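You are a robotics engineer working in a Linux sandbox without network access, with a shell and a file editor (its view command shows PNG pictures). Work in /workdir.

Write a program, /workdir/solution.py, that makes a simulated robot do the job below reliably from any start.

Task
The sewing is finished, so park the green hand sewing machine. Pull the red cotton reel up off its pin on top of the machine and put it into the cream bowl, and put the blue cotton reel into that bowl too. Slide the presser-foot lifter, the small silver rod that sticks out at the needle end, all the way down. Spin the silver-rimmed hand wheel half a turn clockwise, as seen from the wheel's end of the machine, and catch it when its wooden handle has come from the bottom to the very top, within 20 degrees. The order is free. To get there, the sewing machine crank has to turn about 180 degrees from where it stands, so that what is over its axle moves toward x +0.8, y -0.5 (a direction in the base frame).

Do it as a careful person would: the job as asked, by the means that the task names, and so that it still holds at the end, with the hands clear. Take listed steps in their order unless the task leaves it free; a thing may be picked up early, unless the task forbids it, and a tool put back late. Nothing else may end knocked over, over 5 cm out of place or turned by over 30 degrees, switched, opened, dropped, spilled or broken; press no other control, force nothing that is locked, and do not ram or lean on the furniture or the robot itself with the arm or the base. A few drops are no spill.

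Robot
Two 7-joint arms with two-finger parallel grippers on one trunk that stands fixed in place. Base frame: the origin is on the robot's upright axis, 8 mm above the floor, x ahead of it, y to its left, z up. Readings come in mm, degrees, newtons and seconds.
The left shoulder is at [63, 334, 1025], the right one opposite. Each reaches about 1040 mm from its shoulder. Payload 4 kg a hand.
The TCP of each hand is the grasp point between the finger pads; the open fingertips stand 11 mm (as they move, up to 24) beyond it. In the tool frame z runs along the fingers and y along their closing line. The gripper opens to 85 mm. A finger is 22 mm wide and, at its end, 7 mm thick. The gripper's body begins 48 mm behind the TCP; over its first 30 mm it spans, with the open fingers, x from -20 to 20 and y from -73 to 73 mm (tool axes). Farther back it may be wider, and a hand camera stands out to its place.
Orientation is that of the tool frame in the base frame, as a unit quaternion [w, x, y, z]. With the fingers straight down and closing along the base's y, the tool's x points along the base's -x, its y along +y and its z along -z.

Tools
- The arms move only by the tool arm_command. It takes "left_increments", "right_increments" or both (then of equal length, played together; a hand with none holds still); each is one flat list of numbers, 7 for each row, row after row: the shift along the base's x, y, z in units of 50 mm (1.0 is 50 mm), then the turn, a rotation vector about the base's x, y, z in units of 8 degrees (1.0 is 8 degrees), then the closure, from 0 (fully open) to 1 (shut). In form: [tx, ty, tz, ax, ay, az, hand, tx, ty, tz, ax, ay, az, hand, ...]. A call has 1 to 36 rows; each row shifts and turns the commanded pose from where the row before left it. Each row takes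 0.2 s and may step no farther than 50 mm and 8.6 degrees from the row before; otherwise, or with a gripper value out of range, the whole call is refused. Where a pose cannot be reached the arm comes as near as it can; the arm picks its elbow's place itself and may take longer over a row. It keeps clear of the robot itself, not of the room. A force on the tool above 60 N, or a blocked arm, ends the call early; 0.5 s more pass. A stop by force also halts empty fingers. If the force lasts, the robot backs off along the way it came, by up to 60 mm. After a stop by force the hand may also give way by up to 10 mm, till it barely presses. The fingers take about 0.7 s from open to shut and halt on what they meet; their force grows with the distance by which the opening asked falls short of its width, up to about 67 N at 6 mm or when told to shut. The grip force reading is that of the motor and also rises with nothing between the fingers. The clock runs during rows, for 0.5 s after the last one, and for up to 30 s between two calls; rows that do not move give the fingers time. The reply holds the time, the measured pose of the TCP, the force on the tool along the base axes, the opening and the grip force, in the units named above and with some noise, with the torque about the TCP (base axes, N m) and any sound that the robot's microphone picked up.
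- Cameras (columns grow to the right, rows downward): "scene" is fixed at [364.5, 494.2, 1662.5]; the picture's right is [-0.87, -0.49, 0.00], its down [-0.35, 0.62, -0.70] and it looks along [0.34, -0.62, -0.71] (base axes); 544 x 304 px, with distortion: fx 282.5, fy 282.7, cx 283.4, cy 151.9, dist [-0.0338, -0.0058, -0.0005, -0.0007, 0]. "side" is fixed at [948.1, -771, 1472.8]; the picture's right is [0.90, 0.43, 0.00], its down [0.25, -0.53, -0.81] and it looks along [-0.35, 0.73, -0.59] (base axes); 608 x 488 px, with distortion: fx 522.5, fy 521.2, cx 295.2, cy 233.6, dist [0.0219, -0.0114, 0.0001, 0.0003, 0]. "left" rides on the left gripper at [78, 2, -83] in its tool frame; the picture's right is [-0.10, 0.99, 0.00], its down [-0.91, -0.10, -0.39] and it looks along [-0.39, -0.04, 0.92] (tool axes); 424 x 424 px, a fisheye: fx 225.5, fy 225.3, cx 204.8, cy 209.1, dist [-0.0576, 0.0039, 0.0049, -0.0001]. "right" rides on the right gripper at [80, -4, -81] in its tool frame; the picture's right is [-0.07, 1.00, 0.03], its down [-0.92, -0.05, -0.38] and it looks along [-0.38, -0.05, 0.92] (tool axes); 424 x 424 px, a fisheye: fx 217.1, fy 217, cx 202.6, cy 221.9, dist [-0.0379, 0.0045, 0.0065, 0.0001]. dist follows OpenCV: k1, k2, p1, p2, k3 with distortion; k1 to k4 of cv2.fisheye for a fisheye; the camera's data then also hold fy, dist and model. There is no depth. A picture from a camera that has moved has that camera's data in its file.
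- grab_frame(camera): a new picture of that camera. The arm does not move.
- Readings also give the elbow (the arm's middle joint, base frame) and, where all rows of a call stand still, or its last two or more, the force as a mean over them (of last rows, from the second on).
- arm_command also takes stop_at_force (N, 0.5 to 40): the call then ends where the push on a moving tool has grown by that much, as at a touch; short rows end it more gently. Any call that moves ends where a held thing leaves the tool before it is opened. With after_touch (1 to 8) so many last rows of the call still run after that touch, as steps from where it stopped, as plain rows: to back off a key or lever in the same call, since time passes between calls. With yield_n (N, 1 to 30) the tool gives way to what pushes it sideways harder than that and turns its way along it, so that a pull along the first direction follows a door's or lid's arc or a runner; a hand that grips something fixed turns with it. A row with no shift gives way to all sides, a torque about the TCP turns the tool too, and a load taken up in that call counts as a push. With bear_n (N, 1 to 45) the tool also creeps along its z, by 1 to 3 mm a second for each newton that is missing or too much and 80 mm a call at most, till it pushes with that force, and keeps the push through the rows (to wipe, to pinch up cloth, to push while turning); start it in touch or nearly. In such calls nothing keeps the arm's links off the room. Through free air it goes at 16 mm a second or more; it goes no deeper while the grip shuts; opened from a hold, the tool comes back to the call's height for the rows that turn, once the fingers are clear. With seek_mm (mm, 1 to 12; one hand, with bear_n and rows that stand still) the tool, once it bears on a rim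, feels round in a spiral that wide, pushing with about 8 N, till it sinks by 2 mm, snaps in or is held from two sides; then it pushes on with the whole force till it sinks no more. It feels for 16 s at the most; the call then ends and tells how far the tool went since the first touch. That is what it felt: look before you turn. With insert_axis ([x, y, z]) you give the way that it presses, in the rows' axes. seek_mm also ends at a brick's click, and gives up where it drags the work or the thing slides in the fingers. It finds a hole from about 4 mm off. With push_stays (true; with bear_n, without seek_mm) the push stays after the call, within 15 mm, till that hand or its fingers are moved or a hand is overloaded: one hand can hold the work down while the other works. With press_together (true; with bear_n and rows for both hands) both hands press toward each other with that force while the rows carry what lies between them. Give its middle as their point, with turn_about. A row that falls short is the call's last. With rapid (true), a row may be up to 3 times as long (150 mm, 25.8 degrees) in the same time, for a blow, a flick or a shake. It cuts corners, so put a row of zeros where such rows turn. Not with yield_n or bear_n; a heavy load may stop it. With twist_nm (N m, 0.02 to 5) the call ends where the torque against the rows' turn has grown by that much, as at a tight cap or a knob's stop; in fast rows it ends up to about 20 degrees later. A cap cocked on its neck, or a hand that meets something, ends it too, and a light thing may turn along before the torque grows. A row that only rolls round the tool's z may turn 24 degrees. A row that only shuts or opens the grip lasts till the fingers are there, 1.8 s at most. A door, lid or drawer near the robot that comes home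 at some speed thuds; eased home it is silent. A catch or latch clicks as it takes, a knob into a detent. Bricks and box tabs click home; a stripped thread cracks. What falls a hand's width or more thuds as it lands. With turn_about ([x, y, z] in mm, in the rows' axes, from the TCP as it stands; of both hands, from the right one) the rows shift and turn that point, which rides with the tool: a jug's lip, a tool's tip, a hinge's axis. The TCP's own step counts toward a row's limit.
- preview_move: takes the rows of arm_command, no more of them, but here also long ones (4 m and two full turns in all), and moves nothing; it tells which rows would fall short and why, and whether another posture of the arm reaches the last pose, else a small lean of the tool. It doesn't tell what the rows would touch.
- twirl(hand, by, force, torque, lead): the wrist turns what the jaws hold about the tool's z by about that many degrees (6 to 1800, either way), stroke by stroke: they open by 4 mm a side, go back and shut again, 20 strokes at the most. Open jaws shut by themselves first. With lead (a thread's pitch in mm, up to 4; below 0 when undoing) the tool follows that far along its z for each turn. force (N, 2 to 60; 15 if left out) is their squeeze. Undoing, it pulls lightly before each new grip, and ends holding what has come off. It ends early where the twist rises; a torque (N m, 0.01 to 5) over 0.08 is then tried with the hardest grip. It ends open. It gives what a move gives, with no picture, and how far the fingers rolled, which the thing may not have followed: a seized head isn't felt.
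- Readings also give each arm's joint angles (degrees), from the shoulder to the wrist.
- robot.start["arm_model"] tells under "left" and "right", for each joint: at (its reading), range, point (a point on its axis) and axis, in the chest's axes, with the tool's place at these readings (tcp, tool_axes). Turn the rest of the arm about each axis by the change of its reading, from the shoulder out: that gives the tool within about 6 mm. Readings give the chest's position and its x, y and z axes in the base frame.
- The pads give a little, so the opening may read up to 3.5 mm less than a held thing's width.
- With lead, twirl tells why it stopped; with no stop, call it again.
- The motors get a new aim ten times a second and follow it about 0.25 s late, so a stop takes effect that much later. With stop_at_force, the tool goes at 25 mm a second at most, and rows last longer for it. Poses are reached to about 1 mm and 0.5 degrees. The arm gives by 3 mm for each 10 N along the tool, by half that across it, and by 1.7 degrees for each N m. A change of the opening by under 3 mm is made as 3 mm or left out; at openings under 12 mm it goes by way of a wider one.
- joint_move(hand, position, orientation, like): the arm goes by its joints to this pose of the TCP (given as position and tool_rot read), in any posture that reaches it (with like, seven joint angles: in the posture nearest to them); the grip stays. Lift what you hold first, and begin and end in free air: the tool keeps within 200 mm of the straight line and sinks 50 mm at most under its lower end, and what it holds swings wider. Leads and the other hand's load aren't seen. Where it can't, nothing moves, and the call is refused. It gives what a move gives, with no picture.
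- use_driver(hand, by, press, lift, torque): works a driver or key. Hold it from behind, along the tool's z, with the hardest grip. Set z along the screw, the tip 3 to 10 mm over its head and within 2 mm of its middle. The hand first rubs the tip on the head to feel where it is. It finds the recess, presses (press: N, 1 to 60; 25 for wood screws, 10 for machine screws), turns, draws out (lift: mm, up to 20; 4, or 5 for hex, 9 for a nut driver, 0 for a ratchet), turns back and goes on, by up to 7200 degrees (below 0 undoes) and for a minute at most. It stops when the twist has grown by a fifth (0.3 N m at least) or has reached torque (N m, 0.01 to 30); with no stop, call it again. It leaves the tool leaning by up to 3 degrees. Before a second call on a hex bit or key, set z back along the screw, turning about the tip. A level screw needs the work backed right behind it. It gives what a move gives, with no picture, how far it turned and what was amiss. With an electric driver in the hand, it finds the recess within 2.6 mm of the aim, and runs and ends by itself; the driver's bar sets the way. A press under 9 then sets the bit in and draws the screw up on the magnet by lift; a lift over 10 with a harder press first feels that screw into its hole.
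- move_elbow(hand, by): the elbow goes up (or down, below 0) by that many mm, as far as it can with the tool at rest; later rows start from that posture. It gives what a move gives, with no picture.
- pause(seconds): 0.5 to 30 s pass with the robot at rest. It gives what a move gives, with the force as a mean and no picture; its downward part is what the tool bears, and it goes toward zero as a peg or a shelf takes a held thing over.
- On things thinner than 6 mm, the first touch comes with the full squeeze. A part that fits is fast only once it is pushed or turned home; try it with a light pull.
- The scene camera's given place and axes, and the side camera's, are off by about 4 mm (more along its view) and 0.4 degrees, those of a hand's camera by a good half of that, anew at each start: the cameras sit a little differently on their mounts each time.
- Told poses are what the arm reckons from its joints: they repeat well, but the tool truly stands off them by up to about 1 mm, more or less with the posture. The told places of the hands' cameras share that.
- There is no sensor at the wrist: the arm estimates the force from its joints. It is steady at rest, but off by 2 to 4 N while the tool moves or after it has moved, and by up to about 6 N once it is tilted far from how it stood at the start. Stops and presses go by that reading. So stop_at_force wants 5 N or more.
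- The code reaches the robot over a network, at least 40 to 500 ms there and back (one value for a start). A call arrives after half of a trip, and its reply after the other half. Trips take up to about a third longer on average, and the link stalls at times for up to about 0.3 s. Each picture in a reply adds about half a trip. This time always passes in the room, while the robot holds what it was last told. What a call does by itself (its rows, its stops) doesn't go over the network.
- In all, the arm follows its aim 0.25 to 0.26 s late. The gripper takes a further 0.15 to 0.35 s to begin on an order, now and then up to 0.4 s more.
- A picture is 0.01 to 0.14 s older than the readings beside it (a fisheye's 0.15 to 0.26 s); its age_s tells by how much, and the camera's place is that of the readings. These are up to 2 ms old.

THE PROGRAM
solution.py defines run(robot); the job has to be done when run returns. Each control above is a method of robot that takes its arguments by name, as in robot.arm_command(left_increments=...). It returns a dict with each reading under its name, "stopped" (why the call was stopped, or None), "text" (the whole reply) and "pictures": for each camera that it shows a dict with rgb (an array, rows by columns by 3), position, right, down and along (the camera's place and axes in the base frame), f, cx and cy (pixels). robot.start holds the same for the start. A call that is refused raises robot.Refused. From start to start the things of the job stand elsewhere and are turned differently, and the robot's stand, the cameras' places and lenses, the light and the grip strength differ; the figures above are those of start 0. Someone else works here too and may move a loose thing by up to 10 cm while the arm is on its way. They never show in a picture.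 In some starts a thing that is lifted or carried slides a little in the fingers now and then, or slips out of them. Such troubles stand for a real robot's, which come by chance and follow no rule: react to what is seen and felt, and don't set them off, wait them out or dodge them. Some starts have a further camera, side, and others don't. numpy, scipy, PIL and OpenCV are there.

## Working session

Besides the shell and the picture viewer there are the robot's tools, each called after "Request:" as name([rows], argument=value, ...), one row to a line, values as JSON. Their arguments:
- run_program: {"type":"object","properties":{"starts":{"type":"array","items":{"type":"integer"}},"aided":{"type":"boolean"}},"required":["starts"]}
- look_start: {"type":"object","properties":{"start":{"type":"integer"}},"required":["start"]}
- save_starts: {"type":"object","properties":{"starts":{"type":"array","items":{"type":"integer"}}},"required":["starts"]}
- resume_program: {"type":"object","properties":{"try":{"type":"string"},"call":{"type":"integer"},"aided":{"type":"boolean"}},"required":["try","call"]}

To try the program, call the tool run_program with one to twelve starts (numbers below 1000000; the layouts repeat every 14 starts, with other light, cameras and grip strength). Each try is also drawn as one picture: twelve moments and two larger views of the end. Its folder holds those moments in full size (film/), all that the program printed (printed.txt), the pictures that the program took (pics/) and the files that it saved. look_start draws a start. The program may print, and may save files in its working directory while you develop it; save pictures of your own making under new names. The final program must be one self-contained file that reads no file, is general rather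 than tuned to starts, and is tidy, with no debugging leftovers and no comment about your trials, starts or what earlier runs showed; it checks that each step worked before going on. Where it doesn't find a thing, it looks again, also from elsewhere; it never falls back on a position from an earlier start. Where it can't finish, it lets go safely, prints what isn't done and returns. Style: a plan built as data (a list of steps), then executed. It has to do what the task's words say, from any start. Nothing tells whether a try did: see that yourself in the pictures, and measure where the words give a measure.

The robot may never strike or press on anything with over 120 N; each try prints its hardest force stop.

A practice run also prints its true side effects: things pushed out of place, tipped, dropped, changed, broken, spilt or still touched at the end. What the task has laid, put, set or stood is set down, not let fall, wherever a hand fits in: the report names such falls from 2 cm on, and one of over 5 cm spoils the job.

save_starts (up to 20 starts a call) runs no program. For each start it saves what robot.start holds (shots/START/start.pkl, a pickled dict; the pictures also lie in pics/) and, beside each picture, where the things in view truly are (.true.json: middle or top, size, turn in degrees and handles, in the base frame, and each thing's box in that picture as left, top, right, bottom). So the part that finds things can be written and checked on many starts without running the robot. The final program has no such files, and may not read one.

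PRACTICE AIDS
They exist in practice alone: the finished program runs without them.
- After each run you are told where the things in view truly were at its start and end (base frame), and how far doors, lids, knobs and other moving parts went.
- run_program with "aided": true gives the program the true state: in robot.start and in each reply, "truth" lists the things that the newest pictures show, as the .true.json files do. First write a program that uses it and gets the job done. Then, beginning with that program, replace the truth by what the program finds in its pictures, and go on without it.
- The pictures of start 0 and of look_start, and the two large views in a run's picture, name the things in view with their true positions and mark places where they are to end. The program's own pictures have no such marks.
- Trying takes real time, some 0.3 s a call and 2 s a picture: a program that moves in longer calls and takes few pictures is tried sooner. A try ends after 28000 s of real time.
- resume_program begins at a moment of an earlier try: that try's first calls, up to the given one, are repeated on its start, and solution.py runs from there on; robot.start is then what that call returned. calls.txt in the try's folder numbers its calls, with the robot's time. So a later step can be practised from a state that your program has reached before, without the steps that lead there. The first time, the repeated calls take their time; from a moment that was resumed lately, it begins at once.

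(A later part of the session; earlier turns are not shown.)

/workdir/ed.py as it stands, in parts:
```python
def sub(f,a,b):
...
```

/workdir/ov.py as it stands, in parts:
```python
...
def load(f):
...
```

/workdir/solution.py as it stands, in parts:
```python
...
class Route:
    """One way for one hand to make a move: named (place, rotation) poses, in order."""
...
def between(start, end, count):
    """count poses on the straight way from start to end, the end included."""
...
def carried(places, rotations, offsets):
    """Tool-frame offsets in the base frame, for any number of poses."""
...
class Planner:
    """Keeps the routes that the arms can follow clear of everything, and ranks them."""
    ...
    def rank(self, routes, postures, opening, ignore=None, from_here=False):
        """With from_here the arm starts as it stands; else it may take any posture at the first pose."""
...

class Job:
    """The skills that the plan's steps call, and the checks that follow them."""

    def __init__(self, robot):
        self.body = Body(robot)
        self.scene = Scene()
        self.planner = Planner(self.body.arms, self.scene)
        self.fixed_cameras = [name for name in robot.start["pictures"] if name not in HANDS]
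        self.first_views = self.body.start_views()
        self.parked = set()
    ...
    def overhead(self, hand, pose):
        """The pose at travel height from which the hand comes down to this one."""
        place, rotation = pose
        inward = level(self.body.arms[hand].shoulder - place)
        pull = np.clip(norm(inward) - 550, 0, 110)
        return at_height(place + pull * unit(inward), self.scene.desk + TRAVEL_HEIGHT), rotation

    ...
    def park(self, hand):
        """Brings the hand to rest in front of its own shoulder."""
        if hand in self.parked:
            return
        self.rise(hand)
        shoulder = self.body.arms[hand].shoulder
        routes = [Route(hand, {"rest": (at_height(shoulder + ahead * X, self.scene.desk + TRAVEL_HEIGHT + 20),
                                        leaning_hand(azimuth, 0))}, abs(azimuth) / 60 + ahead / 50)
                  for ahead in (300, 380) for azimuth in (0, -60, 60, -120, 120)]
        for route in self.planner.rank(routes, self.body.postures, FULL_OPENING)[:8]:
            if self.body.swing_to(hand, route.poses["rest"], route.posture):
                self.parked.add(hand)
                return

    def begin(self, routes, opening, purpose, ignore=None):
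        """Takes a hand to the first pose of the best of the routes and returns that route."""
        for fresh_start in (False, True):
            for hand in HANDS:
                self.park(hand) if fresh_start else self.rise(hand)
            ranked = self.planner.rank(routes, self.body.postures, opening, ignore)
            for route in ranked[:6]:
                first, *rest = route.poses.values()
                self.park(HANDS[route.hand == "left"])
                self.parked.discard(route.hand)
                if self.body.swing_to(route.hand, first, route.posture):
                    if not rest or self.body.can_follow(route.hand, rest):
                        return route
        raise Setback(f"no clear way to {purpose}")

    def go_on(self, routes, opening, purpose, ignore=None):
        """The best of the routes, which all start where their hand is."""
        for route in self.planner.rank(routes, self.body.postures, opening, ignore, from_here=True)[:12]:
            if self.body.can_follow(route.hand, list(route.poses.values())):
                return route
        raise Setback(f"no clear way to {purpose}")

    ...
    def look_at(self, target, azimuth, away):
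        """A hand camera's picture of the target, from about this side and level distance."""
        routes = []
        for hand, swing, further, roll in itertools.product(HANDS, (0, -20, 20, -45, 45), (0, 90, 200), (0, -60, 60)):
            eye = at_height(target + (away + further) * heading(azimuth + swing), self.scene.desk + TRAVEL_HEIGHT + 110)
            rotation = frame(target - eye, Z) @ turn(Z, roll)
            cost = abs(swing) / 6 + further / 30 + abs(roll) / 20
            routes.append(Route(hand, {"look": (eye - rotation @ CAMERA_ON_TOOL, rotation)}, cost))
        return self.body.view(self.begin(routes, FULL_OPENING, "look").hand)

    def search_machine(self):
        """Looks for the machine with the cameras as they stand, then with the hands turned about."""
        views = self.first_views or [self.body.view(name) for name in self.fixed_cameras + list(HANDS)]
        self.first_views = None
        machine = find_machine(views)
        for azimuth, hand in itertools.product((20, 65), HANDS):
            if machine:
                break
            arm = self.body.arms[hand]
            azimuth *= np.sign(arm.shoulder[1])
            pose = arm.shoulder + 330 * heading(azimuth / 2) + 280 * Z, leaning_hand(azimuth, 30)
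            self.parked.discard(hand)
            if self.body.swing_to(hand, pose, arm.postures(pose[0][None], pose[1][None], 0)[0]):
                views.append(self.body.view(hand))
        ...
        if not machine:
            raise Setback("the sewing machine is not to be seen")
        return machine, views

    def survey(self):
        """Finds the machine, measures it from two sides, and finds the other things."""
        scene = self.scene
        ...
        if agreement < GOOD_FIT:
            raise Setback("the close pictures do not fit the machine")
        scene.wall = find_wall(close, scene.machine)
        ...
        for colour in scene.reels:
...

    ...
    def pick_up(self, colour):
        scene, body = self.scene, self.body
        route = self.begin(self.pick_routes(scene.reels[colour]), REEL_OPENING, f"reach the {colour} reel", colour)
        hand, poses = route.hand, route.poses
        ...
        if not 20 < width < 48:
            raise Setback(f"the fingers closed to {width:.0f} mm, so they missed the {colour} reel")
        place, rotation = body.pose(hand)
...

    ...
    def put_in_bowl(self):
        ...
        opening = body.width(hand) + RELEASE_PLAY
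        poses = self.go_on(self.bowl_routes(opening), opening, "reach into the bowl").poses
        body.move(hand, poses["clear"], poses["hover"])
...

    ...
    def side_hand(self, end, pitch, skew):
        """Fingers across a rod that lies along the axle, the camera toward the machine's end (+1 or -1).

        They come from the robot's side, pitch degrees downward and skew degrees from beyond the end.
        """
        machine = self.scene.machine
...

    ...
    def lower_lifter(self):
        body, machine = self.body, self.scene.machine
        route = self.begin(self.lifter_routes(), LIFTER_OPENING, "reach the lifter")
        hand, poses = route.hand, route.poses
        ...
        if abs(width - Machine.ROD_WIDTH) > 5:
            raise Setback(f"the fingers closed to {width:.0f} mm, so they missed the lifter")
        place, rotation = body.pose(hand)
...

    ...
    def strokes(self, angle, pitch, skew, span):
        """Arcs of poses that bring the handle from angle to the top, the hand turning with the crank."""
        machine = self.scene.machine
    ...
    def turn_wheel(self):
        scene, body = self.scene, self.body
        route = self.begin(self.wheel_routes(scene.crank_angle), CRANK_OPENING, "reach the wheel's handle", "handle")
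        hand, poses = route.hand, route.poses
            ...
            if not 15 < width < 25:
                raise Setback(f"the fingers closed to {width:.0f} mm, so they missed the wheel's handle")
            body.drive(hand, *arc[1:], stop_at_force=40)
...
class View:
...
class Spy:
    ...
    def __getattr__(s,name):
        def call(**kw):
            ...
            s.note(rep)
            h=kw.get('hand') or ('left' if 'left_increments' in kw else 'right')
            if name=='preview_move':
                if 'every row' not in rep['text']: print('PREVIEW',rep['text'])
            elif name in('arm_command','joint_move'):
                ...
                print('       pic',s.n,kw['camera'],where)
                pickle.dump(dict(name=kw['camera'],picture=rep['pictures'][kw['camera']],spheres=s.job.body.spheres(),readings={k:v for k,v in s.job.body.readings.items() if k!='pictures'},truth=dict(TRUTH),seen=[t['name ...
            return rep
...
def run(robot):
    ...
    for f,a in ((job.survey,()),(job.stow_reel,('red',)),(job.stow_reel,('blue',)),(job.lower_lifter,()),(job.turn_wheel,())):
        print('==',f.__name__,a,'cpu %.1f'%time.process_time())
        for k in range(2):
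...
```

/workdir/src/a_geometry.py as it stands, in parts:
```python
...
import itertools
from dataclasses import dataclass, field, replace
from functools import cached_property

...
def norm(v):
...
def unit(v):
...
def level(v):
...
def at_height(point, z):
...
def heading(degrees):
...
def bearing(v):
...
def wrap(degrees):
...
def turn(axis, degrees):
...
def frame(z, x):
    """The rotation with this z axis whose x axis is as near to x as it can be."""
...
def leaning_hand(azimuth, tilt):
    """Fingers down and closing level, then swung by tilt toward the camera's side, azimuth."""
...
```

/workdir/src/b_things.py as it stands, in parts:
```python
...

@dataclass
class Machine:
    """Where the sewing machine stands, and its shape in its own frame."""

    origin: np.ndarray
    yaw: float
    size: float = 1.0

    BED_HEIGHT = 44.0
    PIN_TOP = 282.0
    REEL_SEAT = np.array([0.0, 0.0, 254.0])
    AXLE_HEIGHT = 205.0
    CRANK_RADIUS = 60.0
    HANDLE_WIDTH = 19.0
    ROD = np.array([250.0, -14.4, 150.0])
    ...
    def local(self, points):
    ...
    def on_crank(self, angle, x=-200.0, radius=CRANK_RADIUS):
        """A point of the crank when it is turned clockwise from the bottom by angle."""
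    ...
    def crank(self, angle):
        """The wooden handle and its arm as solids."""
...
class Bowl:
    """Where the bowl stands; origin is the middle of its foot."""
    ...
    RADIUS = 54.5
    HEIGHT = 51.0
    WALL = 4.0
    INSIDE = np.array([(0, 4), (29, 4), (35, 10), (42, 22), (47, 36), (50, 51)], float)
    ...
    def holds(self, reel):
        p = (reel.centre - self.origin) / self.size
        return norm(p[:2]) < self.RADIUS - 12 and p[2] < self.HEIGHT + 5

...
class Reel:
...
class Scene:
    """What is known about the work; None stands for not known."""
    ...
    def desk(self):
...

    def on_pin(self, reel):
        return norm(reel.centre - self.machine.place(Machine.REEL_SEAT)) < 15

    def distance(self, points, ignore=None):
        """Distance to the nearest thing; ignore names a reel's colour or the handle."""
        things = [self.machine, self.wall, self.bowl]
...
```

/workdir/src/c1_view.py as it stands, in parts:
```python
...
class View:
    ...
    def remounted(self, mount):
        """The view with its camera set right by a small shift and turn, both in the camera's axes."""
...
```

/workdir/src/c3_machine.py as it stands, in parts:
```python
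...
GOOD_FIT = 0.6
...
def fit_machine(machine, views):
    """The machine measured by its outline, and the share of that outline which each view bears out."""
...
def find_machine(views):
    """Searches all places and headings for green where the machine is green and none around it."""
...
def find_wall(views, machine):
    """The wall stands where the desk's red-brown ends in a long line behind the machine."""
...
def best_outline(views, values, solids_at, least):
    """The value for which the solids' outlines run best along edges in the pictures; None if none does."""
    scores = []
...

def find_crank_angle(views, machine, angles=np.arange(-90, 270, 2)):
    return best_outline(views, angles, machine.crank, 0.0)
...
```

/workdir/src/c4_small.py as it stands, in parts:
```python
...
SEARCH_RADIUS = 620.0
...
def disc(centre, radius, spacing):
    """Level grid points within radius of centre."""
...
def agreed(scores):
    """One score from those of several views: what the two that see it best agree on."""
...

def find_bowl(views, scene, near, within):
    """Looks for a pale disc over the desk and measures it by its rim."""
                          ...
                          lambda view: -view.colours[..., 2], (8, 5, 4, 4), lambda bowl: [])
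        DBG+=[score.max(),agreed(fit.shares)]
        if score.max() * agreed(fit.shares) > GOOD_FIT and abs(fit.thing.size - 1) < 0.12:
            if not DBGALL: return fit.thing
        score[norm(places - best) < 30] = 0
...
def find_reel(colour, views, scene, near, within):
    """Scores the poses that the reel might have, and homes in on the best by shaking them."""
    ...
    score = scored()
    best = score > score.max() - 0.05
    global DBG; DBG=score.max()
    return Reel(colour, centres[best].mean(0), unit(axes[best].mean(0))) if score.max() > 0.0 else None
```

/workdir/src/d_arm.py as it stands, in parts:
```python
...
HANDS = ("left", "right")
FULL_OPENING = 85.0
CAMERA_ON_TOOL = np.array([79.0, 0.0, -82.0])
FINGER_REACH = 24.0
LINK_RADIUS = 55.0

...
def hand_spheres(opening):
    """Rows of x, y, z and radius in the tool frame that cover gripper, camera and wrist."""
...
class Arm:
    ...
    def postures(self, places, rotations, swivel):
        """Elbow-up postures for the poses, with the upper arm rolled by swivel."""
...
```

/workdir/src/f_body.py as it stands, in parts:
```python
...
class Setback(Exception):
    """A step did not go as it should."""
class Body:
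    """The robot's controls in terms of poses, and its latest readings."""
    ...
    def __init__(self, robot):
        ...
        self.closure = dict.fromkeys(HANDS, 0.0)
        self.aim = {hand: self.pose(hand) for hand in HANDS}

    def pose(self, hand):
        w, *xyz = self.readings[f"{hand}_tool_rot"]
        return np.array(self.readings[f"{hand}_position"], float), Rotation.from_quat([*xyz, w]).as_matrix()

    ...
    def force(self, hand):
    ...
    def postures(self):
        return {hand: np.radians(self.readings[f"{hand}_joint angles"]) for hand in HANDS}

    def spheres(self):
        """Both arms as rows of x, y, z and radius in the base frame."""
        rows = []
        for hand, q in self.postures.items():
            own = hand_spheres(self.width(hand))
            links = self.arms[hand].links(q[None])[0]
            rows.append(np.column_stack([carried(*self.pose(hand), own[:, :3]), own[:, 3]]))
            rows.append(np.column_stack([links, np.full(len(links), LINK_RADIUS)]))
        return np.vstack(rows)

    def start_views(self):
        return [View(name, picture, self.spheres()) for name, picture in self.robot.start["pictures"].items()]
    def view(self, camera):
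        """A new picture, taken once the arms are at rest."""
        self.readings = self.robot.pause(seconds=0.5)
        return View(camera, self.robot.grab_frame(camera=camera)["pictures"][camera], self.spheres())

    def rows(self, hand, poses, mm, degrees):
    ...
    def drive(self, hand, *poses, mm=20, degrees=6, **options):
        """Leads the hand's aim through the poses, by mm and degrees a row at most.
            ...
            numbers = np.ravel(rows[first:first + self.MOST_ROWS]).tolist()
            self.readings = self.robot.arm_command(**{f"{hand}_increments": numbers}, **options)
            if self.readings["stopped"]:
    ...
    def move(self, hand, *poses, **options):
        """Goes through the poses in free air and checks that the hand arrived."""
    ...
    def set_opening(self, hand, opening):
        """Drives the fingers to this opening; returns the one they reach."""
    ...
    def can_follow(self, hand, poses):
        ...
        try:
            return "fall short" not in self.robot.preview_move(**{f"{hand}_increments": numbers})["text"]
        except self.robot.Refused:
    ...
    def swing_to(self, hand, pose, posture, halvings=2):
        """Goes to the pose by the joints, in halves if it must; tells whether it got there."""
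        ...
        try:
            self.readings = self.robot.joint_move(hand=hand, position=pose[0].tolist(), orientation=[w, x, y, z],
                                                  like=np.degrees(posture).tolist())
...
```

```bash
cd /workdir; python3 - <<'E'
from ed import *
sub('c4_small.py','if score.max() > 0.0 else None','if score.max() > least else None')
sub('c4_small.py','''    best = score > score.max() - 0.05
''','''    best = score > score.max() - 0.05
    least = 0.5 if within < Bowl.RADIUS else 0.68
''')
sub('c4_small.py','''        DBG+=[score.max(),agreed(fit.shares)]
''','''        DBG+=[score.max(),agreed(fit.shares)] #DBG
''')
sub('c4_small.py','if not DBGALL: return','return')
span('c3_machine.py','def find_crank_angle',None,'''def find_crank_angle(views, machine, near, within):
    return best_outline(views, near + np.arange(-within, within, 2), machine.crank, 0.35 + within / 2000)


def find_lifter_drop(views, machine):
    return best_outline(views, np.arange(-8, Machine.ROD_TRAVEL + 9), machine.lifter, 0.55)


''')
sub('d_arm.py','FINGER_REACH = 24.0\n','')
sub('f_body.py','''        self.aim = {hand: self.pose(hand) for hand in HANDS}
''','''        self.aim = {hand: self.pose(hand) for hand in HANDS}
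        self.fixed_cameras = [name for name in robot.start["pictures"] if name not in HANDS]
        self.mounts = {}
''')
sub('f_body.py','''"""Both arms as rows of x, y, z and radius in the base frame."""''','''"""Both arms, and what they hold, as rows of x, y, z and radius in the base frame."""''')
sub('f_body.py','''            own = hand_spheres(self.width(hand))
''','''            own = hand_spheres(self.width(hand))
            if self.closure[hand] == 1:
                own = np.vstack([own, (0, 0, 18, 28)])
''')
sub('f_body.py','''        return View(camera, self.robot.grab_frame(camera=camera)["pictures"][camera], self.spheres())
''','''        view = View(camera, self.robot.grab_frame(camera=camera)["pictures"][camera], self.spheres())
        return view.remounted(self.mounts.get(camera, np.zeros(6)))

    def fixed_views(self):
        return [self.view(camera) for camera in self.fixed_cameras]
''')
sub('b_things.py','''    def distance(self, points, ignore=None):
        """Distance to the nearest''','''    def in_bowl(self, colour):
        return bool(self.bowl and self.reels[colour] and self.bowl.holds(self.reels[colour]))

    def move_bowl(self, bowl):
        """Notes where the bowl is now, with the reels in it; returns how far it has gone."""
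        shift = level(bowl.origin - self.bowl.origin) if self.bowl else np.zeros(3)
        for colour in filter(self.in_bowl, self.reels):
            self.reels[colour].centre += shift
        self.bowl = bowl
        return norm(shift)

    def distance(self, points, ignore=None):
        """Distance to the nearest''')
span('b_things.py','    def on_pin','    def in_bowl','')
E
cat > src/g_job.py <<'E'
# ----------------------------------------------------------------------------------- the job

TRAVEL_HEIGHT = 410.0
PAD_MIDDLE = 11.5
REEL_OPENING = 62.0
REEL_WIDTHS = (24.0, 48.0)
RELEASE_PLAY = 11.0
CRANK_OPENING = 44.0
LIFTER_OPENING = 46.0
NEARBY = 140.0
TOP_TOLERANCE = 10.0


class Job:
    """The skills that the plan's steps call, and the checks that follow them."""

    def __init__(self, robot):
        self.body = Body(robot)
        self.scene = Scene()
        self.planner = Planner(self.body.arms, self.scene)
        self.first_views = self.body.start_views()
        self.surveyed = False
        self.parked = set()
        self.load = None

    # Getting about

    def overhead(self, hand, pose):
        """The pose at travel height from which the hand comes down to this one."""
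        place, rotation = pose
        inward = level(self.body.arms[hand].shoulder - place)
        pull = np.clip(norm(inward) - 550, 0, 110)
        return at_height(place + pull * unit(inward), self.scene.desk + TRAVEL_HEIGHT), rotation

    def rise(self, hand):
        pose = self.body.pose(hand)
        if pose[0][2] < self.scene.desk + TRAVEL_HEIGHT - 25:
            lifted = at_height(pose[0], max(pose[0][2], self.scene.desk + 120)), pose[1]
            self.body.drive(hand, lifted, self.overhead(hand, pose), mm=25)

    def park(self, hand):
        """Brings the hand to rest in front of its own shoulder."""
        if hand in self.parked:
            return
        self.rise(hand)
        shoulder = self.body.arms[hand].shoulder
        routes = [Route(hand, {"rest": (at_height(shoulder + ahead * X, self.scene.desk + TRAVEL_HEIGHT + 20),
                                        leaning_hand(azimuth, 0))}, abs(azimuth) / 60 + ahead / 50)
                  for ahead in (300, 380) for azimuth in (0, -60, 60, -120, 120)]
        for route in self.planner.rank(routes, self.body.postures, FULL_OPENING)[:8]:
            if self.body.swing_to(hand, route.poses["rest"], route.posture):
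                self.parked.add(hand)
                return

    def begin(self, routes, opening, purpose, ignore=None):
        """Takes a hand to the first pose of the best of the routes and returns that route."""
        for make_room in (self.rise, self.park):
            for hand in HANDS:
                make_room(hand)
            for route in self.planner.rank(routes, self.body.postures, opening, ignore)[:6]:
                first, *rest = route.poses.values()
                self.park(HANDS[route.hand == "left"])
                self.parked.discard(route.hand)
                if self.body.swing_to(route.hand, first, route.posture):
                    if not rest or self.body.can_follow(route.hand, rest):
                        return route
        raise Setback(f"no clear way to {purpose}")

    def go_on(self, routes, opening, purpose):
        """The best of the routes, which all start where their hand is."""
        for route in self.planner.rank(routes, self.body.postures, opening, from_here=True)[:12]:
            if self.body.can_follow(route.hand, list(route.poses.values())):
                return route
        raise Setback(f"no clear way to {purpose}")

    def stand_back(self):
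        for hand in HANDS:
            self.rise(hand)
        for hand in HANDS:
            self.park(hand)

    def hands_are_clear(self):
        spheres = self.body.spheres()
        return (self.scene.distance(spheres[:, :3]) - spheres[:, 3]).min() > 30

    def recover(self):
        """Frees the hands from what they were doing; a reel that is still held stays in the hand."""
        body, machine = self.body, self.scene.machine
        self.surveyed = False
        body.rest(1.0)
        if self.load and not self.grips_reel(self.load.hand):
            self.load = None
        for hand in HANDS if machine else ():
            empty = not self.load or self.load.hand != hand
            place, rotation = body.pose(hand)
            if empty and body.closure[hand] and body.width(hand) > 4:
                body.drive(hand, (place, rotation), mm=4)
                body.set_opening(hand, body.width(hand) + RELEASE_PLAY)
            if place[2] < self.scene.desk + TRAVEL_HEIGHT - 90:
                way_out = -rotation[:, 2] if empty and machine.distance(place) < 70 else Z
                body.drive(hand, (place + 65 * way_out, rotation), mm=5, stop_at_force=40)
            self.rise(hand)
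            if empty and body.closure[hand]:
                body.set_opening(hand, FULL_OPENING)

    # Looking

    def look_at(self, target, azimuth, away):
        """A hand camera's picture of the target, from about this side and level distance."""
        routes = []
        for hand, swing, further, roll in itertools.product(HANDS, (0, -20, 20, -45, 45), (0, 90, 200), (0, -60, 60)):
            eye = at_height(target + (away + further) * heading(azimuth + swing), self.scene.desk + TRAVEL_HEIGHT + 110)
            rotation = frame(target - eye, Z) @ turn(Z, roll)
            cost = abs(swing) / 6 + further / 30 + abs(roll) / 20
            routes.append(Route(hand, {"look": (eye - rotation @ CAMERA_ON_TOOL, rotation)}, cost))
        return self.body.view(self.begin(routes, FULL_OPENING, "look").hand)

    def search_machine(self):
        """Looks for the machine with the cameras as they stand, then with the hands turned about."""
        body = self.body
        views = self.first_views or body.fixed_views() + [body.view(hand) for hand in HANDS]
        self.first_views = None
        machine = find_machine(views)
        for azimuth, hand in itertools.product((20, 65), HANDS):
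            if machine:
                break
            arm = body.arms[hand]
            azimuth *= np.sign(arm.shoulder[1])
            pose = arm.shoulder + 330 * heading(azimuth / 2) + 280 * Z, leaning_hand(azimuth, 30)
            self.parked.discard(hand)
            if body.swing_to(hand, pose, arm.postures(pose[0][None], pose[1][None], 0)[0]):
                views.append(body.view(hand))
                machine = find_machine(views)
        if not machine:
            raise Setback("the sewing machine is not to be seen")
        return machine, views

    def search_desk(self, finder, name, views=()):
        """Looks over the desk from ever new sides until finder(views, scene, near, within) has the thing."""
        scene, views = self.scene, list(views) or self.body.fixed_views()
        looks = [((120, 200), 70, 230), ((120, 200), 170, 230), ((380, 150), 150, 200), ((380, 150), 90, 200),
                 ((150, -120), 40, 150), ((-20, -120), 140, 150)]
        for look in looks + [None]:
            if sum(view.camera in HANDS for view in views) >= 2:
                thing = finder(views, scene, scene.middle, SEARCH_RADIUS)
                if thing:
                    return thing
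            if look:
                (x, y), side, away = look
                with suppress(Setback):
                    views.append(self.look_at(scene.machine.place((x, y, 0)), scene.machine.yaw + side, away))
        raise Setback(f"the {name} is not to be seen")

    def survey(self):
        """Finds the machine, measures it from two sides, and finds the other things."""
        scene, body = self.scene, self.body
        body.mounts = {}
        scene.machine, views = self.search_machine()
        scene.wall = find_wall(views, scene.machine)
        middle = scene.machine.place((60, 45, 130))
        close = [self.look_at(middle, scene.machine.yaw + side, 290) for side in (55, 130)]
        fit = fit_machine(scene.machine, close + views)
        if fit.shares[:2].min() < GOOD_FIT:
            raise Setback("the close pictures do not fit the machine")
        scene.machine, body.mounts = fit.thing, fit.mounts
        views = [view.remounted(fit.mounts[view.camera]) for view in close] + body.fixed_views()
        scene.wall = find_wall(views, scene.machine) or scene.wall
        scene.crank_angle = find_crank_angle(views[1:2], scene.machine, scene.crank_angle or 0, 60)
        scene.move_bowl(self.search_desk(find_bowl, "bowl", views))
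        for colour in scene.reels:
            if not scene.in_bowl(colour):
                scene.reels[colour] = spot_reel(colour, views, scene, scene.middle, SEARCH_RADIUS)
        self.surveyed = True

    def knows_scene(self):
        return self.surveyed

    # The reels

    def grips_reel(self, hand):
        return REEL_WIDTHS[0] < self.body.width(hand) < REEL_WIDTHS[1]

    def ways_across(self, hand, start, end):
        """Poses between start and end, with their cost: straight across, or by way of the travel height."""
        places, rotations = between(start, end, 3)
        return [({"up": (places[0], rotations[0]), "across": (places[1], rotations[1])}, 0),
                ({"up": self.overhead(hand, start), "across": self.overhead(hand, end)}, 6)]

    def pick_routes(self, reel):
        """Ways to grip the reel across its axis or by its ends, high enough to set it down in the bowl."""
        bowl, routes = self.scene.bowl, []
        pads = reel.centre + (19 + 7 * abs(reel.axis[2]) - reel.half_height) * Z
        for hand, azimuth, tilt in itertools.product(HANDS, range(0, 360, 15), (0, 12, 24, 36, 46, 56)):
            shoulder = self.body.arms[hand].shoulder
            aside = wrap(azimuth - bearing(reel.centre - shoulder))
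            rotation = leaning_hand(azimuth, tilt)
            endwise = abs(rotation[:, 1] @ reel.axis)
            askew = min(endwise, norm(np.cross(rotation[:, 1], reel.axis)))
            if abs(aside) > (100 if tilt else 150) or askew > 0.25:
                continue
            grasp = pads - PAD_MIDDLE * rotation[:, 2]
            hover, lifted = (grasp - 95 * rotation[:, 2], rotation), (grasp + 68 * Z, rotation)
            at_bowl = leaning_hand(bearing(bowl.origin - shoulder), tilt)
            over = bowl.place(160 * Z) - 40 * at_bowl[:, 2], at_bowl
            for way, cost in self.ways_across(hand, lifted, over):
                poses = {"entry": self.overhead(hand, hover), "hover": hover, "grasp": (grasp, rotation),
                         "lifted": lifted, **way, "over": over, "bowl": (bowl.place(100 * Z), at_bowl)}
                routes.append(Route(hand, poses, cost + tilt / 6 + abs(aside) / 60 + 10 * askew + 3 * endwise))
        return routes

    def reach_for(self, colour):
        """Brings an open hand close to the reel, looking on the way; returns the hand and its grasp."""
        scene, body = self.scene, self.body
        for _ in range(4):
            planned = scene.reels[colour]
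            route = self.begin(self.pick_routes(planned), REEL_OPENING, f"reach the {colour} reel", colour)
            hand, (place, rotation), shift = route.hand, route.poses["grasp"], np.zeros(3)
            for distance in (95, 50):
                body.move(hand, (place + shift - distance * rotation[:, 2], rotation))
                reel = scene.reels[colour] = find_reel(colour, [body.view(hand)], scene, planned.centre, NEARBY)
                if not reel:
                    raise Setback(f"the {colour} reel is not where it was")
                shift = reel.centre - planned.centre
                if norm(shift) > 15 or abs(reel.axis @ planned.axis) < 0.96:
                    break
            else:
                return hand, (place + shift, rotation)
        raise Setback(f"the {colour} reel does not stay in one place")

    def pick_up(self, colour):
        scene, body = self.scene, self.body
        hand, grasp = self.reach_for(colour)
        body.set_opening(hand, REEL_OPENING)
        body.move(hand, grasp, mm=5, stop_at_force=10)
        width = body.set_opening(hand, 0)
        if not self.grips_reel(hand):
            raise Setback(f"the fingers closed to {width:.0f} mm, so they missed the {colour} reel")
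        reel, scene.reels[colour] = scene.reels[colour], None
        place, rotation = body.pose(hand)
        in_hand = Reel(colour, (reel.centre - place) @ rotation * (1, 0, 1), reel.axis @ rotation)
        self.load = Load(hand, in_hand, rotation)
        body.move(hand, (place + 68 * Z, rotation), mm=5)

    def lowering_routes(self, spots, opening):
        """Ways to lower the held reel over one of the (place, cost) spots, as far as it and the hand fit."""
        scene, hand, reel = self.scene, self.load.hand, self.load.reel
        start, rims = self.body.pose(hand), reel.rims()
        facing = bearing(np.cross(self.load.attitude[:, 1], -Z))
        spheres = np.vstack([hand_spheres(opening) + (0, 0, 0, 2), np.column_stack([rims, np.full(len(rims), 0.5)])])
        spheres = spheres[spheres[:, 2] > -90]
        things = [thing for thing in (scene.bowl, *scene.reels.values()) if thing]
        heights = np.arange(120, 20, -2.0)[:, None] * Z
        routes = []
        for (spot, cost), aside in itertools.product(spots, range(-90, 91, 30)):
            rotation = turn(Z, bearing(spot - self.body.arms[hand].shoulder) + aside - facing) @ self.load.attitude
            column = spot - level(rotation @ reel.centre) + heights
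            points = carried(column, rotation, spheres[:, :3])
            gaps = np.min([points[..., 2] - scene.desk] + [thing.distance(points) for thing in things], 0)
            down = column[max(np.argmax((gaps < spheres[:, 3]).any(1)) - 1, 0)]
            above = down + 55 * Z + 8 * unit(level(spot - scene.bowl.origin))
            hover = above - 55 * rotation[:, 2], rotation
            for way, detour in self.ways_across(hand, start, hover):
                poses = {"start": start, **way, "hover": hover, "above": (above, rotation), "down": (down, rotation)}
                routes.append(Route(hand, poses, cost + detour + abs(aside) / 60 + (down[2] - scene.desk) / 2))
        return routes

    def bowl_spots(self):
        """Spots in the bowl: the first reel goes to one side of the flat bottom, the second beside it."""
        scene, origin = self.scene, self.scene.bowl.origin
        others = [scene.reels[colour] for colour in scene.reels if scene.in_bowl(colour)]
        if not others:
            return [(origin + 12 * heading(bearing(origin) + side), 2 * abs(heading(side)[1]))
                    for side in range(0, 360, 30)]
        taken = at_height(others[0].centre, origin[2])
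        spots = [taken + apart * heading(bearing(origin - taken) + side)
                 for apart in (27, 33, 36, 40) for side in range(0, 360, 20)]
        return [(spot, norm(spot - origin) / 8) for spot in spots if norm(spot - origin) < 35]

    def check_load(self):
        if not self.grips_reel(self.load.hand):
            raise Setback(f"the {self.load.reel.colour} reel has slipped out of the fingers")

    def track_bowl(self):
        """Measures the bowl again with the loaded hand's camera; returns how far off it was."""
        scene, body, hand = self.scene, self.body, self.load.hand
        bowl = find_bowl([body.view(hand)], scene, scene.bowl.origin, NEARBY)
        self.check_load()
        if bowl:
            return scene.move_bowl(bowl)
        self.rise(hand)
        views = [body.view(hand)] + body.fixed_views()
        for chosen in (views, views[:1], views[1:2]):
            bowl = find_bowl(chosen, scene, scene.bowl.origin, 2 * NEARBY)
            if bowl:
                scene.move_bowl(bowl)
                return np.inf
        raise Setback("the bowl is not where it was")

    def lower_into_bowl(self, opening):
        """Carries the reel to the bowl and lowers it in, making sure of the bowl above it and inside it."""
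        body, hand = self.body, self.load.hand
        for _ in range(5):
            planned = self.scene.bowl.origin
            poses = self.go_on(self.lowering_routes(self.bowl_spots(), opening), opening, "reach into the bowl").poses
            body.move(hand, poses["up"], poses["across"], poses["hover"])
            if self.track_bowl() > 10:
                continue
            shift = level(self.scene.bowl.origin - planned)
            poses = {name: (place + shift, rotation) for name, (place, rotation) in poses.items()}
            body.move(hand, poses["above"], mm=12)
            if self.track_bowl() < 5:
                body.drive(hand, poses["down"], mm=2.5, stop_at_force=6)
                short = norm(body.pose(hand)[0] - poses["down"][0])
                if self.track_bowl() < 12 and short < 30:
                    return poses
            self.rise(hand)
        raise Setback("the reel does not go into the bowl")

    def let_go(self, opening, above):
        """Opens the fingers a little and draws them off the reel."""
        hand = self.load.hand
        self.body.set_opening(hand, opening)
        self.load = None
        self.body.move(hand, above, mm=8)
        self.body.set_opening(hand, FULL_OPENING)

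    def put_in_bowl(self):
        scene, body, hand, colour = self.scene, self.body, self.load.hand, self.load.reel.colour
        self.check_load()
        opening = body.width(hand) + RELEASE_PLAY
        poses = self.lower_into_bowl(opening)
        self.let_go(opening, poses["above"])
        views = [body.view(hand)]
        body.move(hand, poses["hover"])
        views.append(body.view(hand))
        scene.move_bowl(find_bowl(views, scene, scene.bowl.origin, NEARBY) or scene.bowl)
        scene.reels[colour] = find_reel(colour, views, scene, scene.bowl.origin, Bowl.ROOM)

    def set_down(self):
        """Puts a reel that cannot go into the bowl on a free spot of the desk."""
        scene, body, hand = self.scene, self.body, self.load.hand
        spots = [(spot, 0) for spot in disc(scene.middle, 220, 40)
                 if scene.distance(spot + 60 * Z) > 55 and scene.machine.distance(spot) < 100]
        opening = body.width(hand) + RELEASE_PLAY
        poses = self.go_on(self.lowering_routes(spots, opening), opening, "set the reel down").poses
        body.move(hand, poses["up"], poses["across"], poses["hover"], poses["above"])
        place, rotation = poses["down"]
        body.drive(hand, (place - 8 * Z, rotation), mm=2.5, stop_at_force=6)
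        self.let_go(opening, poses["above"])

    def stow_reel(self, colour):
        scene = self.scene
        if self.load and self.load.reel.colour != colour:
            self.set_down()
        if not self.load:
            if not scene.reels[colour]:
                scene.reels[colour] = self.search_desk(partial(spot_reel, colour), f"{colour} reel")
            if scene.in_bowl(colour):
                return
            self.pick_up(colour)
        self.put_in_bowl()

    def reel_is_stowed(self, colour):
        return self.scene.in_bowl(colour)

    # The lifter

    def side_hand(self, end, pitch, skew):
        """Fingers across a rod that lies along the axle, the camera toward the machine's end (+1 or -1).

        They come from the robot's side, pitch degrees downward and skew degrees from beyond the end.
        """
        machine = self.scene.machine
        side = np.sign(machine.local(np.zeros(3))[1])
        level_hand = frame(-end * np.sin(np.radians(skew)) * X - side * np.cos(np.radians(skew)) * Y, end * X)
        return machine.rot @ turn(X, side * pitch) @ level_hand

    def lifter_routes(self):
        machine, routes = self.scene.machine, []
        for hand, pitch, skew in itertools.product(HANDS, (8, 16, 25, 35, 45, 55), (0, 15, 30, 45)):
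            rotation = self.side_hand(1, pitch, skew)
            top = machine.place(Machine.ROD + (1 + skew / 5) * X) - 5 * rotation[:, 2]
            bottom = top - Machine.ROD_TRAVEL * Z
            hover = top - 75 * rotation[:, 2], rotation
            poses = {"entry": self.overhead(hand, hover), "hover": hover, "top": (top, rotation),
                     "bottom": (bottom, rotation), "out": (bottom - 50 * rotation[:, 2], rotation)}
            routes.append(Route(hand, poses, abs(pitch - 25) / 8 + skew / 12))
        return routes

    def push_down(self, hand, travel):
        """Pushes what the hand grips down until it stops near the end of its travel; tells whether it did."""
        body = self.body
        (place, rotation), resting = body.pose(hand), body.force(hand)
        slid, at_stop = -np.inf, False
        for push in np.arange(travel + 4, travel + 55, 5):
            body.drive(hand, (place - push * Z, rotation), mm=2.5, stop_at_force=40)
            earlier, slid = slid, place[2] - body.pose(hand)[0][2]
            strained = norm(body.force(hand) - resting) > 45
            at_stop = slid > travel - 6 and (slid - earlier < 1 or strained)
            if at_stop or strained:
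                break
        body.drive(hand, (body.pose(hand)[0] - 4 * Z, rotation), mm=4)
        return at_stop

    def lower_lifter(self):
        scene, body = self.scene, self.body
        route = self.begin(self.lifter_routes(), LIFTER_OPENING, "reach the lifter")
        hand, poses = route.hand, route.poses
        body.move(hand, poses["hover"])
        drop = np.clip(find_lifter_drop([body.view(hand)], scene.machine) or 0, 0, Machine.ROD_TRAVEL)
        body.set_opening(hand, LIFTER_OPENING)
        place, rotation = poses["top"]
        body.move(hand, *[(place - drop * Z - back * rotation[:, 2], rotation) for back in (45, 0)],
                  mm=5, stop_at_force=12)
        width = body.set_opening(hand, 0)
        if abs(width - Machine.ROD_WIDTH) > 5:
            raise Setback(f"the fingers closed to {width:.0f} mm, so they missed the lifter")
        at_stop = self.push_down(hand, Machine.ROD_TRAVEL - drop)
        body.set_opening(hand, LIFTER_OPENING)
        body.move(hand, poses["out"], poses["hover"], mm=8)
        body.set_opening(hand, FULL_OPENING)
        drop = find_lifter_drop([body.view(hand)], scene.machine)
        scene.lifter_down = at_stop and (drop is None or drop > Machine.ROD_TRAVEL - 8)

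    def lifter_is_down(self):
        return self.scene.lifter_down

    # The wheel

    def measure_crank(self, expected):
        """Looks down on the wheel's end for the handle, first near the angle at which it is expected."""
        scene, views = self.scene, []
        for side in (150, 110, 190):
            with suppress(Setback):
                views.append(self.look_at(scene.machine.on_crank(0, -190, 0), scene.machine.yaw + side, 170))
                for within in (40, 180):
                    angle = find_crank_angle(views, scene.machine, expected, within)
                    if angle is not None:
                        scene.crank_angle = wrap(angle - 90) + 90
                        return
        raise Setback("the wheel's handle is not to be seen")

    def strokes(self, angle, pitch, skew, span):
        """Arcs of poses that bring the handle from angle to the top, the hand turning with the crank."""
        machine = self.scene.machine
        count = int(np.ceil(abs(180 - angle) / (span + 2)))
        stops = np.linspace(angle, 180, max(count, 1) + 1)
        middle = self.side_hand(-1, pitch, skew)
        arcs = []
        for a, b in zip(stops, stops[1:]):
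            rotations = [(c, turn(machine.rot @ X, c - (a + b) / 2) @ middle) for c in np.linspace(a, b, 13)]
            arcs.append([(machine.on_crank(c) - 4 * rotation[:, 2], rotation) for c, rotation in rotations])
        return arcs

    def wheel_routes(self, angle):
        routes = []
        for hand, low, skew, span in itertools.product(HANDS, (-4, 8, 20, 32, 44), (-8, 0, 15, 30), (22, 30, 45)):
            arcs = self.strokes(angle, low + span / 2, skew, span)
            (first, start), (last, end) = arcs[0][0], arcs[-1][-1]
            hover = first - 75 * start[:, 2], start
            poses = {"entry": self.overhead(hand, hover), "hover": hover}
            poses.update({(i, k): arc[k] for i, arc in enumerate(arcs) for k in (0, 6, 12)})
            poses["out"] = last - 70 * end[:, 2], end
            routes.append(Route(hand, poses, abs(skew) / 10 + (45 - span) / 8 + max(0, 15 - low) / 8, arcs))
        return routes

    def turn_wheel(self):
        scene, body = self.scene, self.body
        self.measure_crank(scene.crank_angle or 0)
        if self.handle_is_on_top():
            return
        route = self.begin(self.wheel_routes(scene.crank_angle), CRANK_OPENING, "reach the wheel's handle", "handle")
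        hand = route.hand
        body.move(hand, route.poses["hover"])
        body.set_opening(hand, CRANK_OPENING)
        for arc in route.detail:
            body.move(hand, arc[0], mm=5, degrees=4, stop_at_force=15)
            width = body.set_opening(hand, Machine.HANDLE_WIDTH - 5)
            if abs(width - Machine.HANDLE_WIDTH) > 3.5:
                raise Setback(f"the fingers closed to {width:.0f} mm, so they missed the wheel's handle")
            stopped = body.drive(hand, *arc[1:], stop_at_force=40)
            if stopped:
                raise Setback(stopped)
            body.set_opening(hand, CRANK_OPENING)
        body.move(hand, route.poses["out"], mm=8)
        body.set_opening(hand, FULL_OPENING)
        self.measure_crank(180)

    def handle_is_on_top(self):
        return abs(self.scene.crank_angle - 180) <= TOP_TOLERANCE


E
cat > src/h_plan.py <<'E'
# ---------------------------------------------------------------------------------- the plan


@dataclass(frozen=True)
class Step:
    """A skill of Job, the check that it worked, the arguments of both, and how often to try."""

    name: str
    action: object
    check: object
    arguments: tuple = ()
    tries: int = 3
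    needs_survey: bool = True


PLAN = [
    Step("find the machine and the bowl", Job.survey, Job.knows_scene, needs_survey=False),
    Step("put the red reel into the bowl", Job.stow_reel, Job.reel_is_stowed, ("red",), tries=6),
    Step("put the blue reel into the bowl", Job.stow_reel, Job.reel_is_stowed, ("blue",), tries=6),
    Step("slide the presser-foot lifter down", Job.lower_lifter, Job.lifter_is_down),
    Step("turn the hand wheel until its handle is on top", Job.turn_wheel, Job.handle_is_on_top, tries=4),
    Step("take the hands clear", Job.stand_back, Job.hands_are_clear, needs_survey=False),
]


def attempt(job, name, action):
    """Runs the action; on a setback it says why and frees the hands. Tells whether the action ran through."""
    troubles = Setback, job.body.robot.Refused
    try:
        action()
        return True
    except troubles as trouble:
        print(f"{name}: {trouble}")
        with suppress(*troubles):
            job.recover()
        return False


def carry_out(job, step):
    """Tries the step until its check holds; after a setback the scene is surveyed anew."""
    for _ in range(step.tries):
        if step.needs_survey and not job.surveyed and not job.load and not attempt(job, step.name, job.survey):
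            continue
        if attempt(job, step.name, partial(step.action, job, *step.arguments)) and step.check(job, *step.arguments):
            return True
    if job.load:
        attempt(job, "set the reel down", job.set_down)
    return False


def run(robot):
    job, not_done = Job(robot), []
    for index, step in enumerate(PLAN):
        if not carry_out(job, step):
            not_done.append(step)
            if not job.scene.machine or job.load:
                not_done += PLAN[index + 1:]
                break
    print("Not done: " + "; ".join(step.name for step in not_done) if not_done else "The sewing machine is parked.")
E
python3 - <<'E'
from ed import *
sub('a_geometry.py','from dataclasses','from contextlib import suppress\nfrom dataclasses')
sub('a_geometry.py','import cached_property','import cached_property, partial')
sub('b_things.py','HANDLE_WIDTH = 19.0','HANDLE_WIDTH = 18.0')
sub('b_things.py','    PIN_TOP = 282.0\n','')
sub('b_things.py','    HEIGHT = 51.0\n','    ROOM = 42.0\n    HEIGHT = 51.0\n')
sub('b_things.py','< self.RADIUS - 12 and p[2] < self.HEIGHT + 5','< self.ROOM and p[2] < self.HEIGHT + 15')
sub('f_body.py','''        self.readings = self.robot.pause(seconds=0.5)
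''','''        self.rest(0.5)
''')
sub('f_body.py','''    def start_views''','''    def rest(self, seconds):
        self.readings = self.robot.pause(seconds=seconds)

    def start_views''')
sub('g_job.py','''class Job:''','''@dataclass
class Load:
    """A reel in a hand: its pose in the tool frame, and the tool's rotation when it was picked up."""

    hand: str
    reel: Reel
    attitude: np.ndarray


class Job:''')
sub('g_job.py','''        if self.load and self.load.reel.colour != colour:
            self.set_down()
''','')
open('src/c4_small.py','a').write('''def spot_reel(colour, views, scene, near, within):
    """Looks for the reel on the pin and in the bowl, and then anywhere."""
    seats = [(scene.machine.origin, 10)] if colour == "red" else []
    for place, reach in seats + [(scene.bowl.origin, Bowl.ROOM), (near, within)]:
        reel = find_reel(colour, views, scene, place, reach)
        if reel:
            return reel
    return None


''')
E
cat > src/spy.py <<'E'


import pickle,traceback,time,contextlib
np.set_printoptions(precision=1,suppress=True,linewidth=200)
TRUTH={};DBG=0;FAULT=None
class Spy:
    def __init__(s,robot): s.r=robot;s.start=robot.start;s.Refused=robot.Refused;s.job=None;s.n=0;s.note(robot.start)
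    def note(s,rep):
        for t in rep.get('truth') or []: TRUTH[t['name']]=t
    def __getattr__(s,name):
        def call(**kw):
            if FAULT:
                rep=FAULT(s,name,kw)
                if rep: return rep
            try: rep=getattr(s.r,name)(**kw)
            except s.Refused as e: print('REFUSED',name,e);raise
            s.note(rep)
            h=kw.get('hand') or ('left' if 'left_increments' in kw else 'right')
            if name=='preview_move':
                if 'every row' not in rep['text']: print('PREVIEW',rep['text'].replace('\n',' '))
            elif name in('arm_command','joint_move'):
                m=s.job.scene.machine;p=np.array(rep[h+'_position']);F=np.array(rep[h+'_force'])
                print(' %6.1f'%rep['t'],name[:3],h[0],m.local(p) if m else p,'F',F@m.rot if m else F,'w',rep[h+'_width'],'q',np.round(rep[h+'_joint angles']).astype(int))
                x=[rep['stopped'] or '',*[l for l in rep['text'].split('\n') if 'sound' in l or 'heard' in l]]
                if any(x): print('STOP %.0f'%rep['t'],*x)
            elif name=='grab_frame':
                s.n+=1;where=[f.name for f in traceback.extract_stack()][-5:-2]
                print('       pic',s.n,kw['camera'],where)
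                pickle.dump(dict(name=kw['camera'],picture=rep['pictures'][kw['camera']],spheres=s.job.body.spheres(),mount=s.job.body.mounts.get(kw['camera'],np.zeros(6)),scene={k:v and vars(v) for k,v in vars(s.job.scene).items() if k in('machine','wall','bowl')},readings={k:v for k,v in s.job.body.readings.items() if k!='pictures'},truth=dict(TRUTH),seen=[t['name'] for t in rep.get('truth') or []],where=where,held=s.job.load and s.job.load.reel.colour),open('view%03d.pkl'%s.n,'wb'))
            return rep
        return call
def _logged(name):
    f=globals()[name]
    def g(*a):
        t=time.process_time();r=f(*a);x=r
        if isinstance(r,Fit): x=r.thing,np.int32(100*r.shares)
        print('       ',name,a[0] if isinstance(a[0],str) else '',a[-1] if np.isscalar(a[-1]) else '',str(x).replace('np.float64','').replace('array',''),'score',np.round(np.max(DBG,initial=0) if name!='find_bowl' else DBG,2).tolist(),'cpu %.1f'%(time.process_time()-t));return r
    globals()[name]=g
for _n in 'fit_machine find_wall find_bowl find_reel find_crank_angle find_lifter_drop'.split(): _logged(_n)
_run=run;_init=Job.__init__
def _i(s,robot): robot.job=s;_init(s,robot)
Job.__init__=_i
def run(robot):
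    with open('log.txt','w') as f, contextlib.redirect_stdout(f):
        try:_run(Spy(robot))
        except Exception: traceback.print_exc(file=f)
        print('cpu %.0f'%time.process_time())
    print(''.join(l[:160].rstrip()+'\n' for l in open('log.txt') if l[0]!=' ')[:1000])
E
cat > build.sh <<'E'
#!/bin/bash
cd /workdir
if [ "$1" = final ]; then cat src/[a-h]*_*.py | grep -v DBG > solution.py; else cat src/[a-h]*_*.py src/spy.py $2 > solution.py; fi
python3 -c "import solution"; wc -l solution.py
E
chmod +x build.sh; ./build.sh dev
```

```text
1700 solution.py
```

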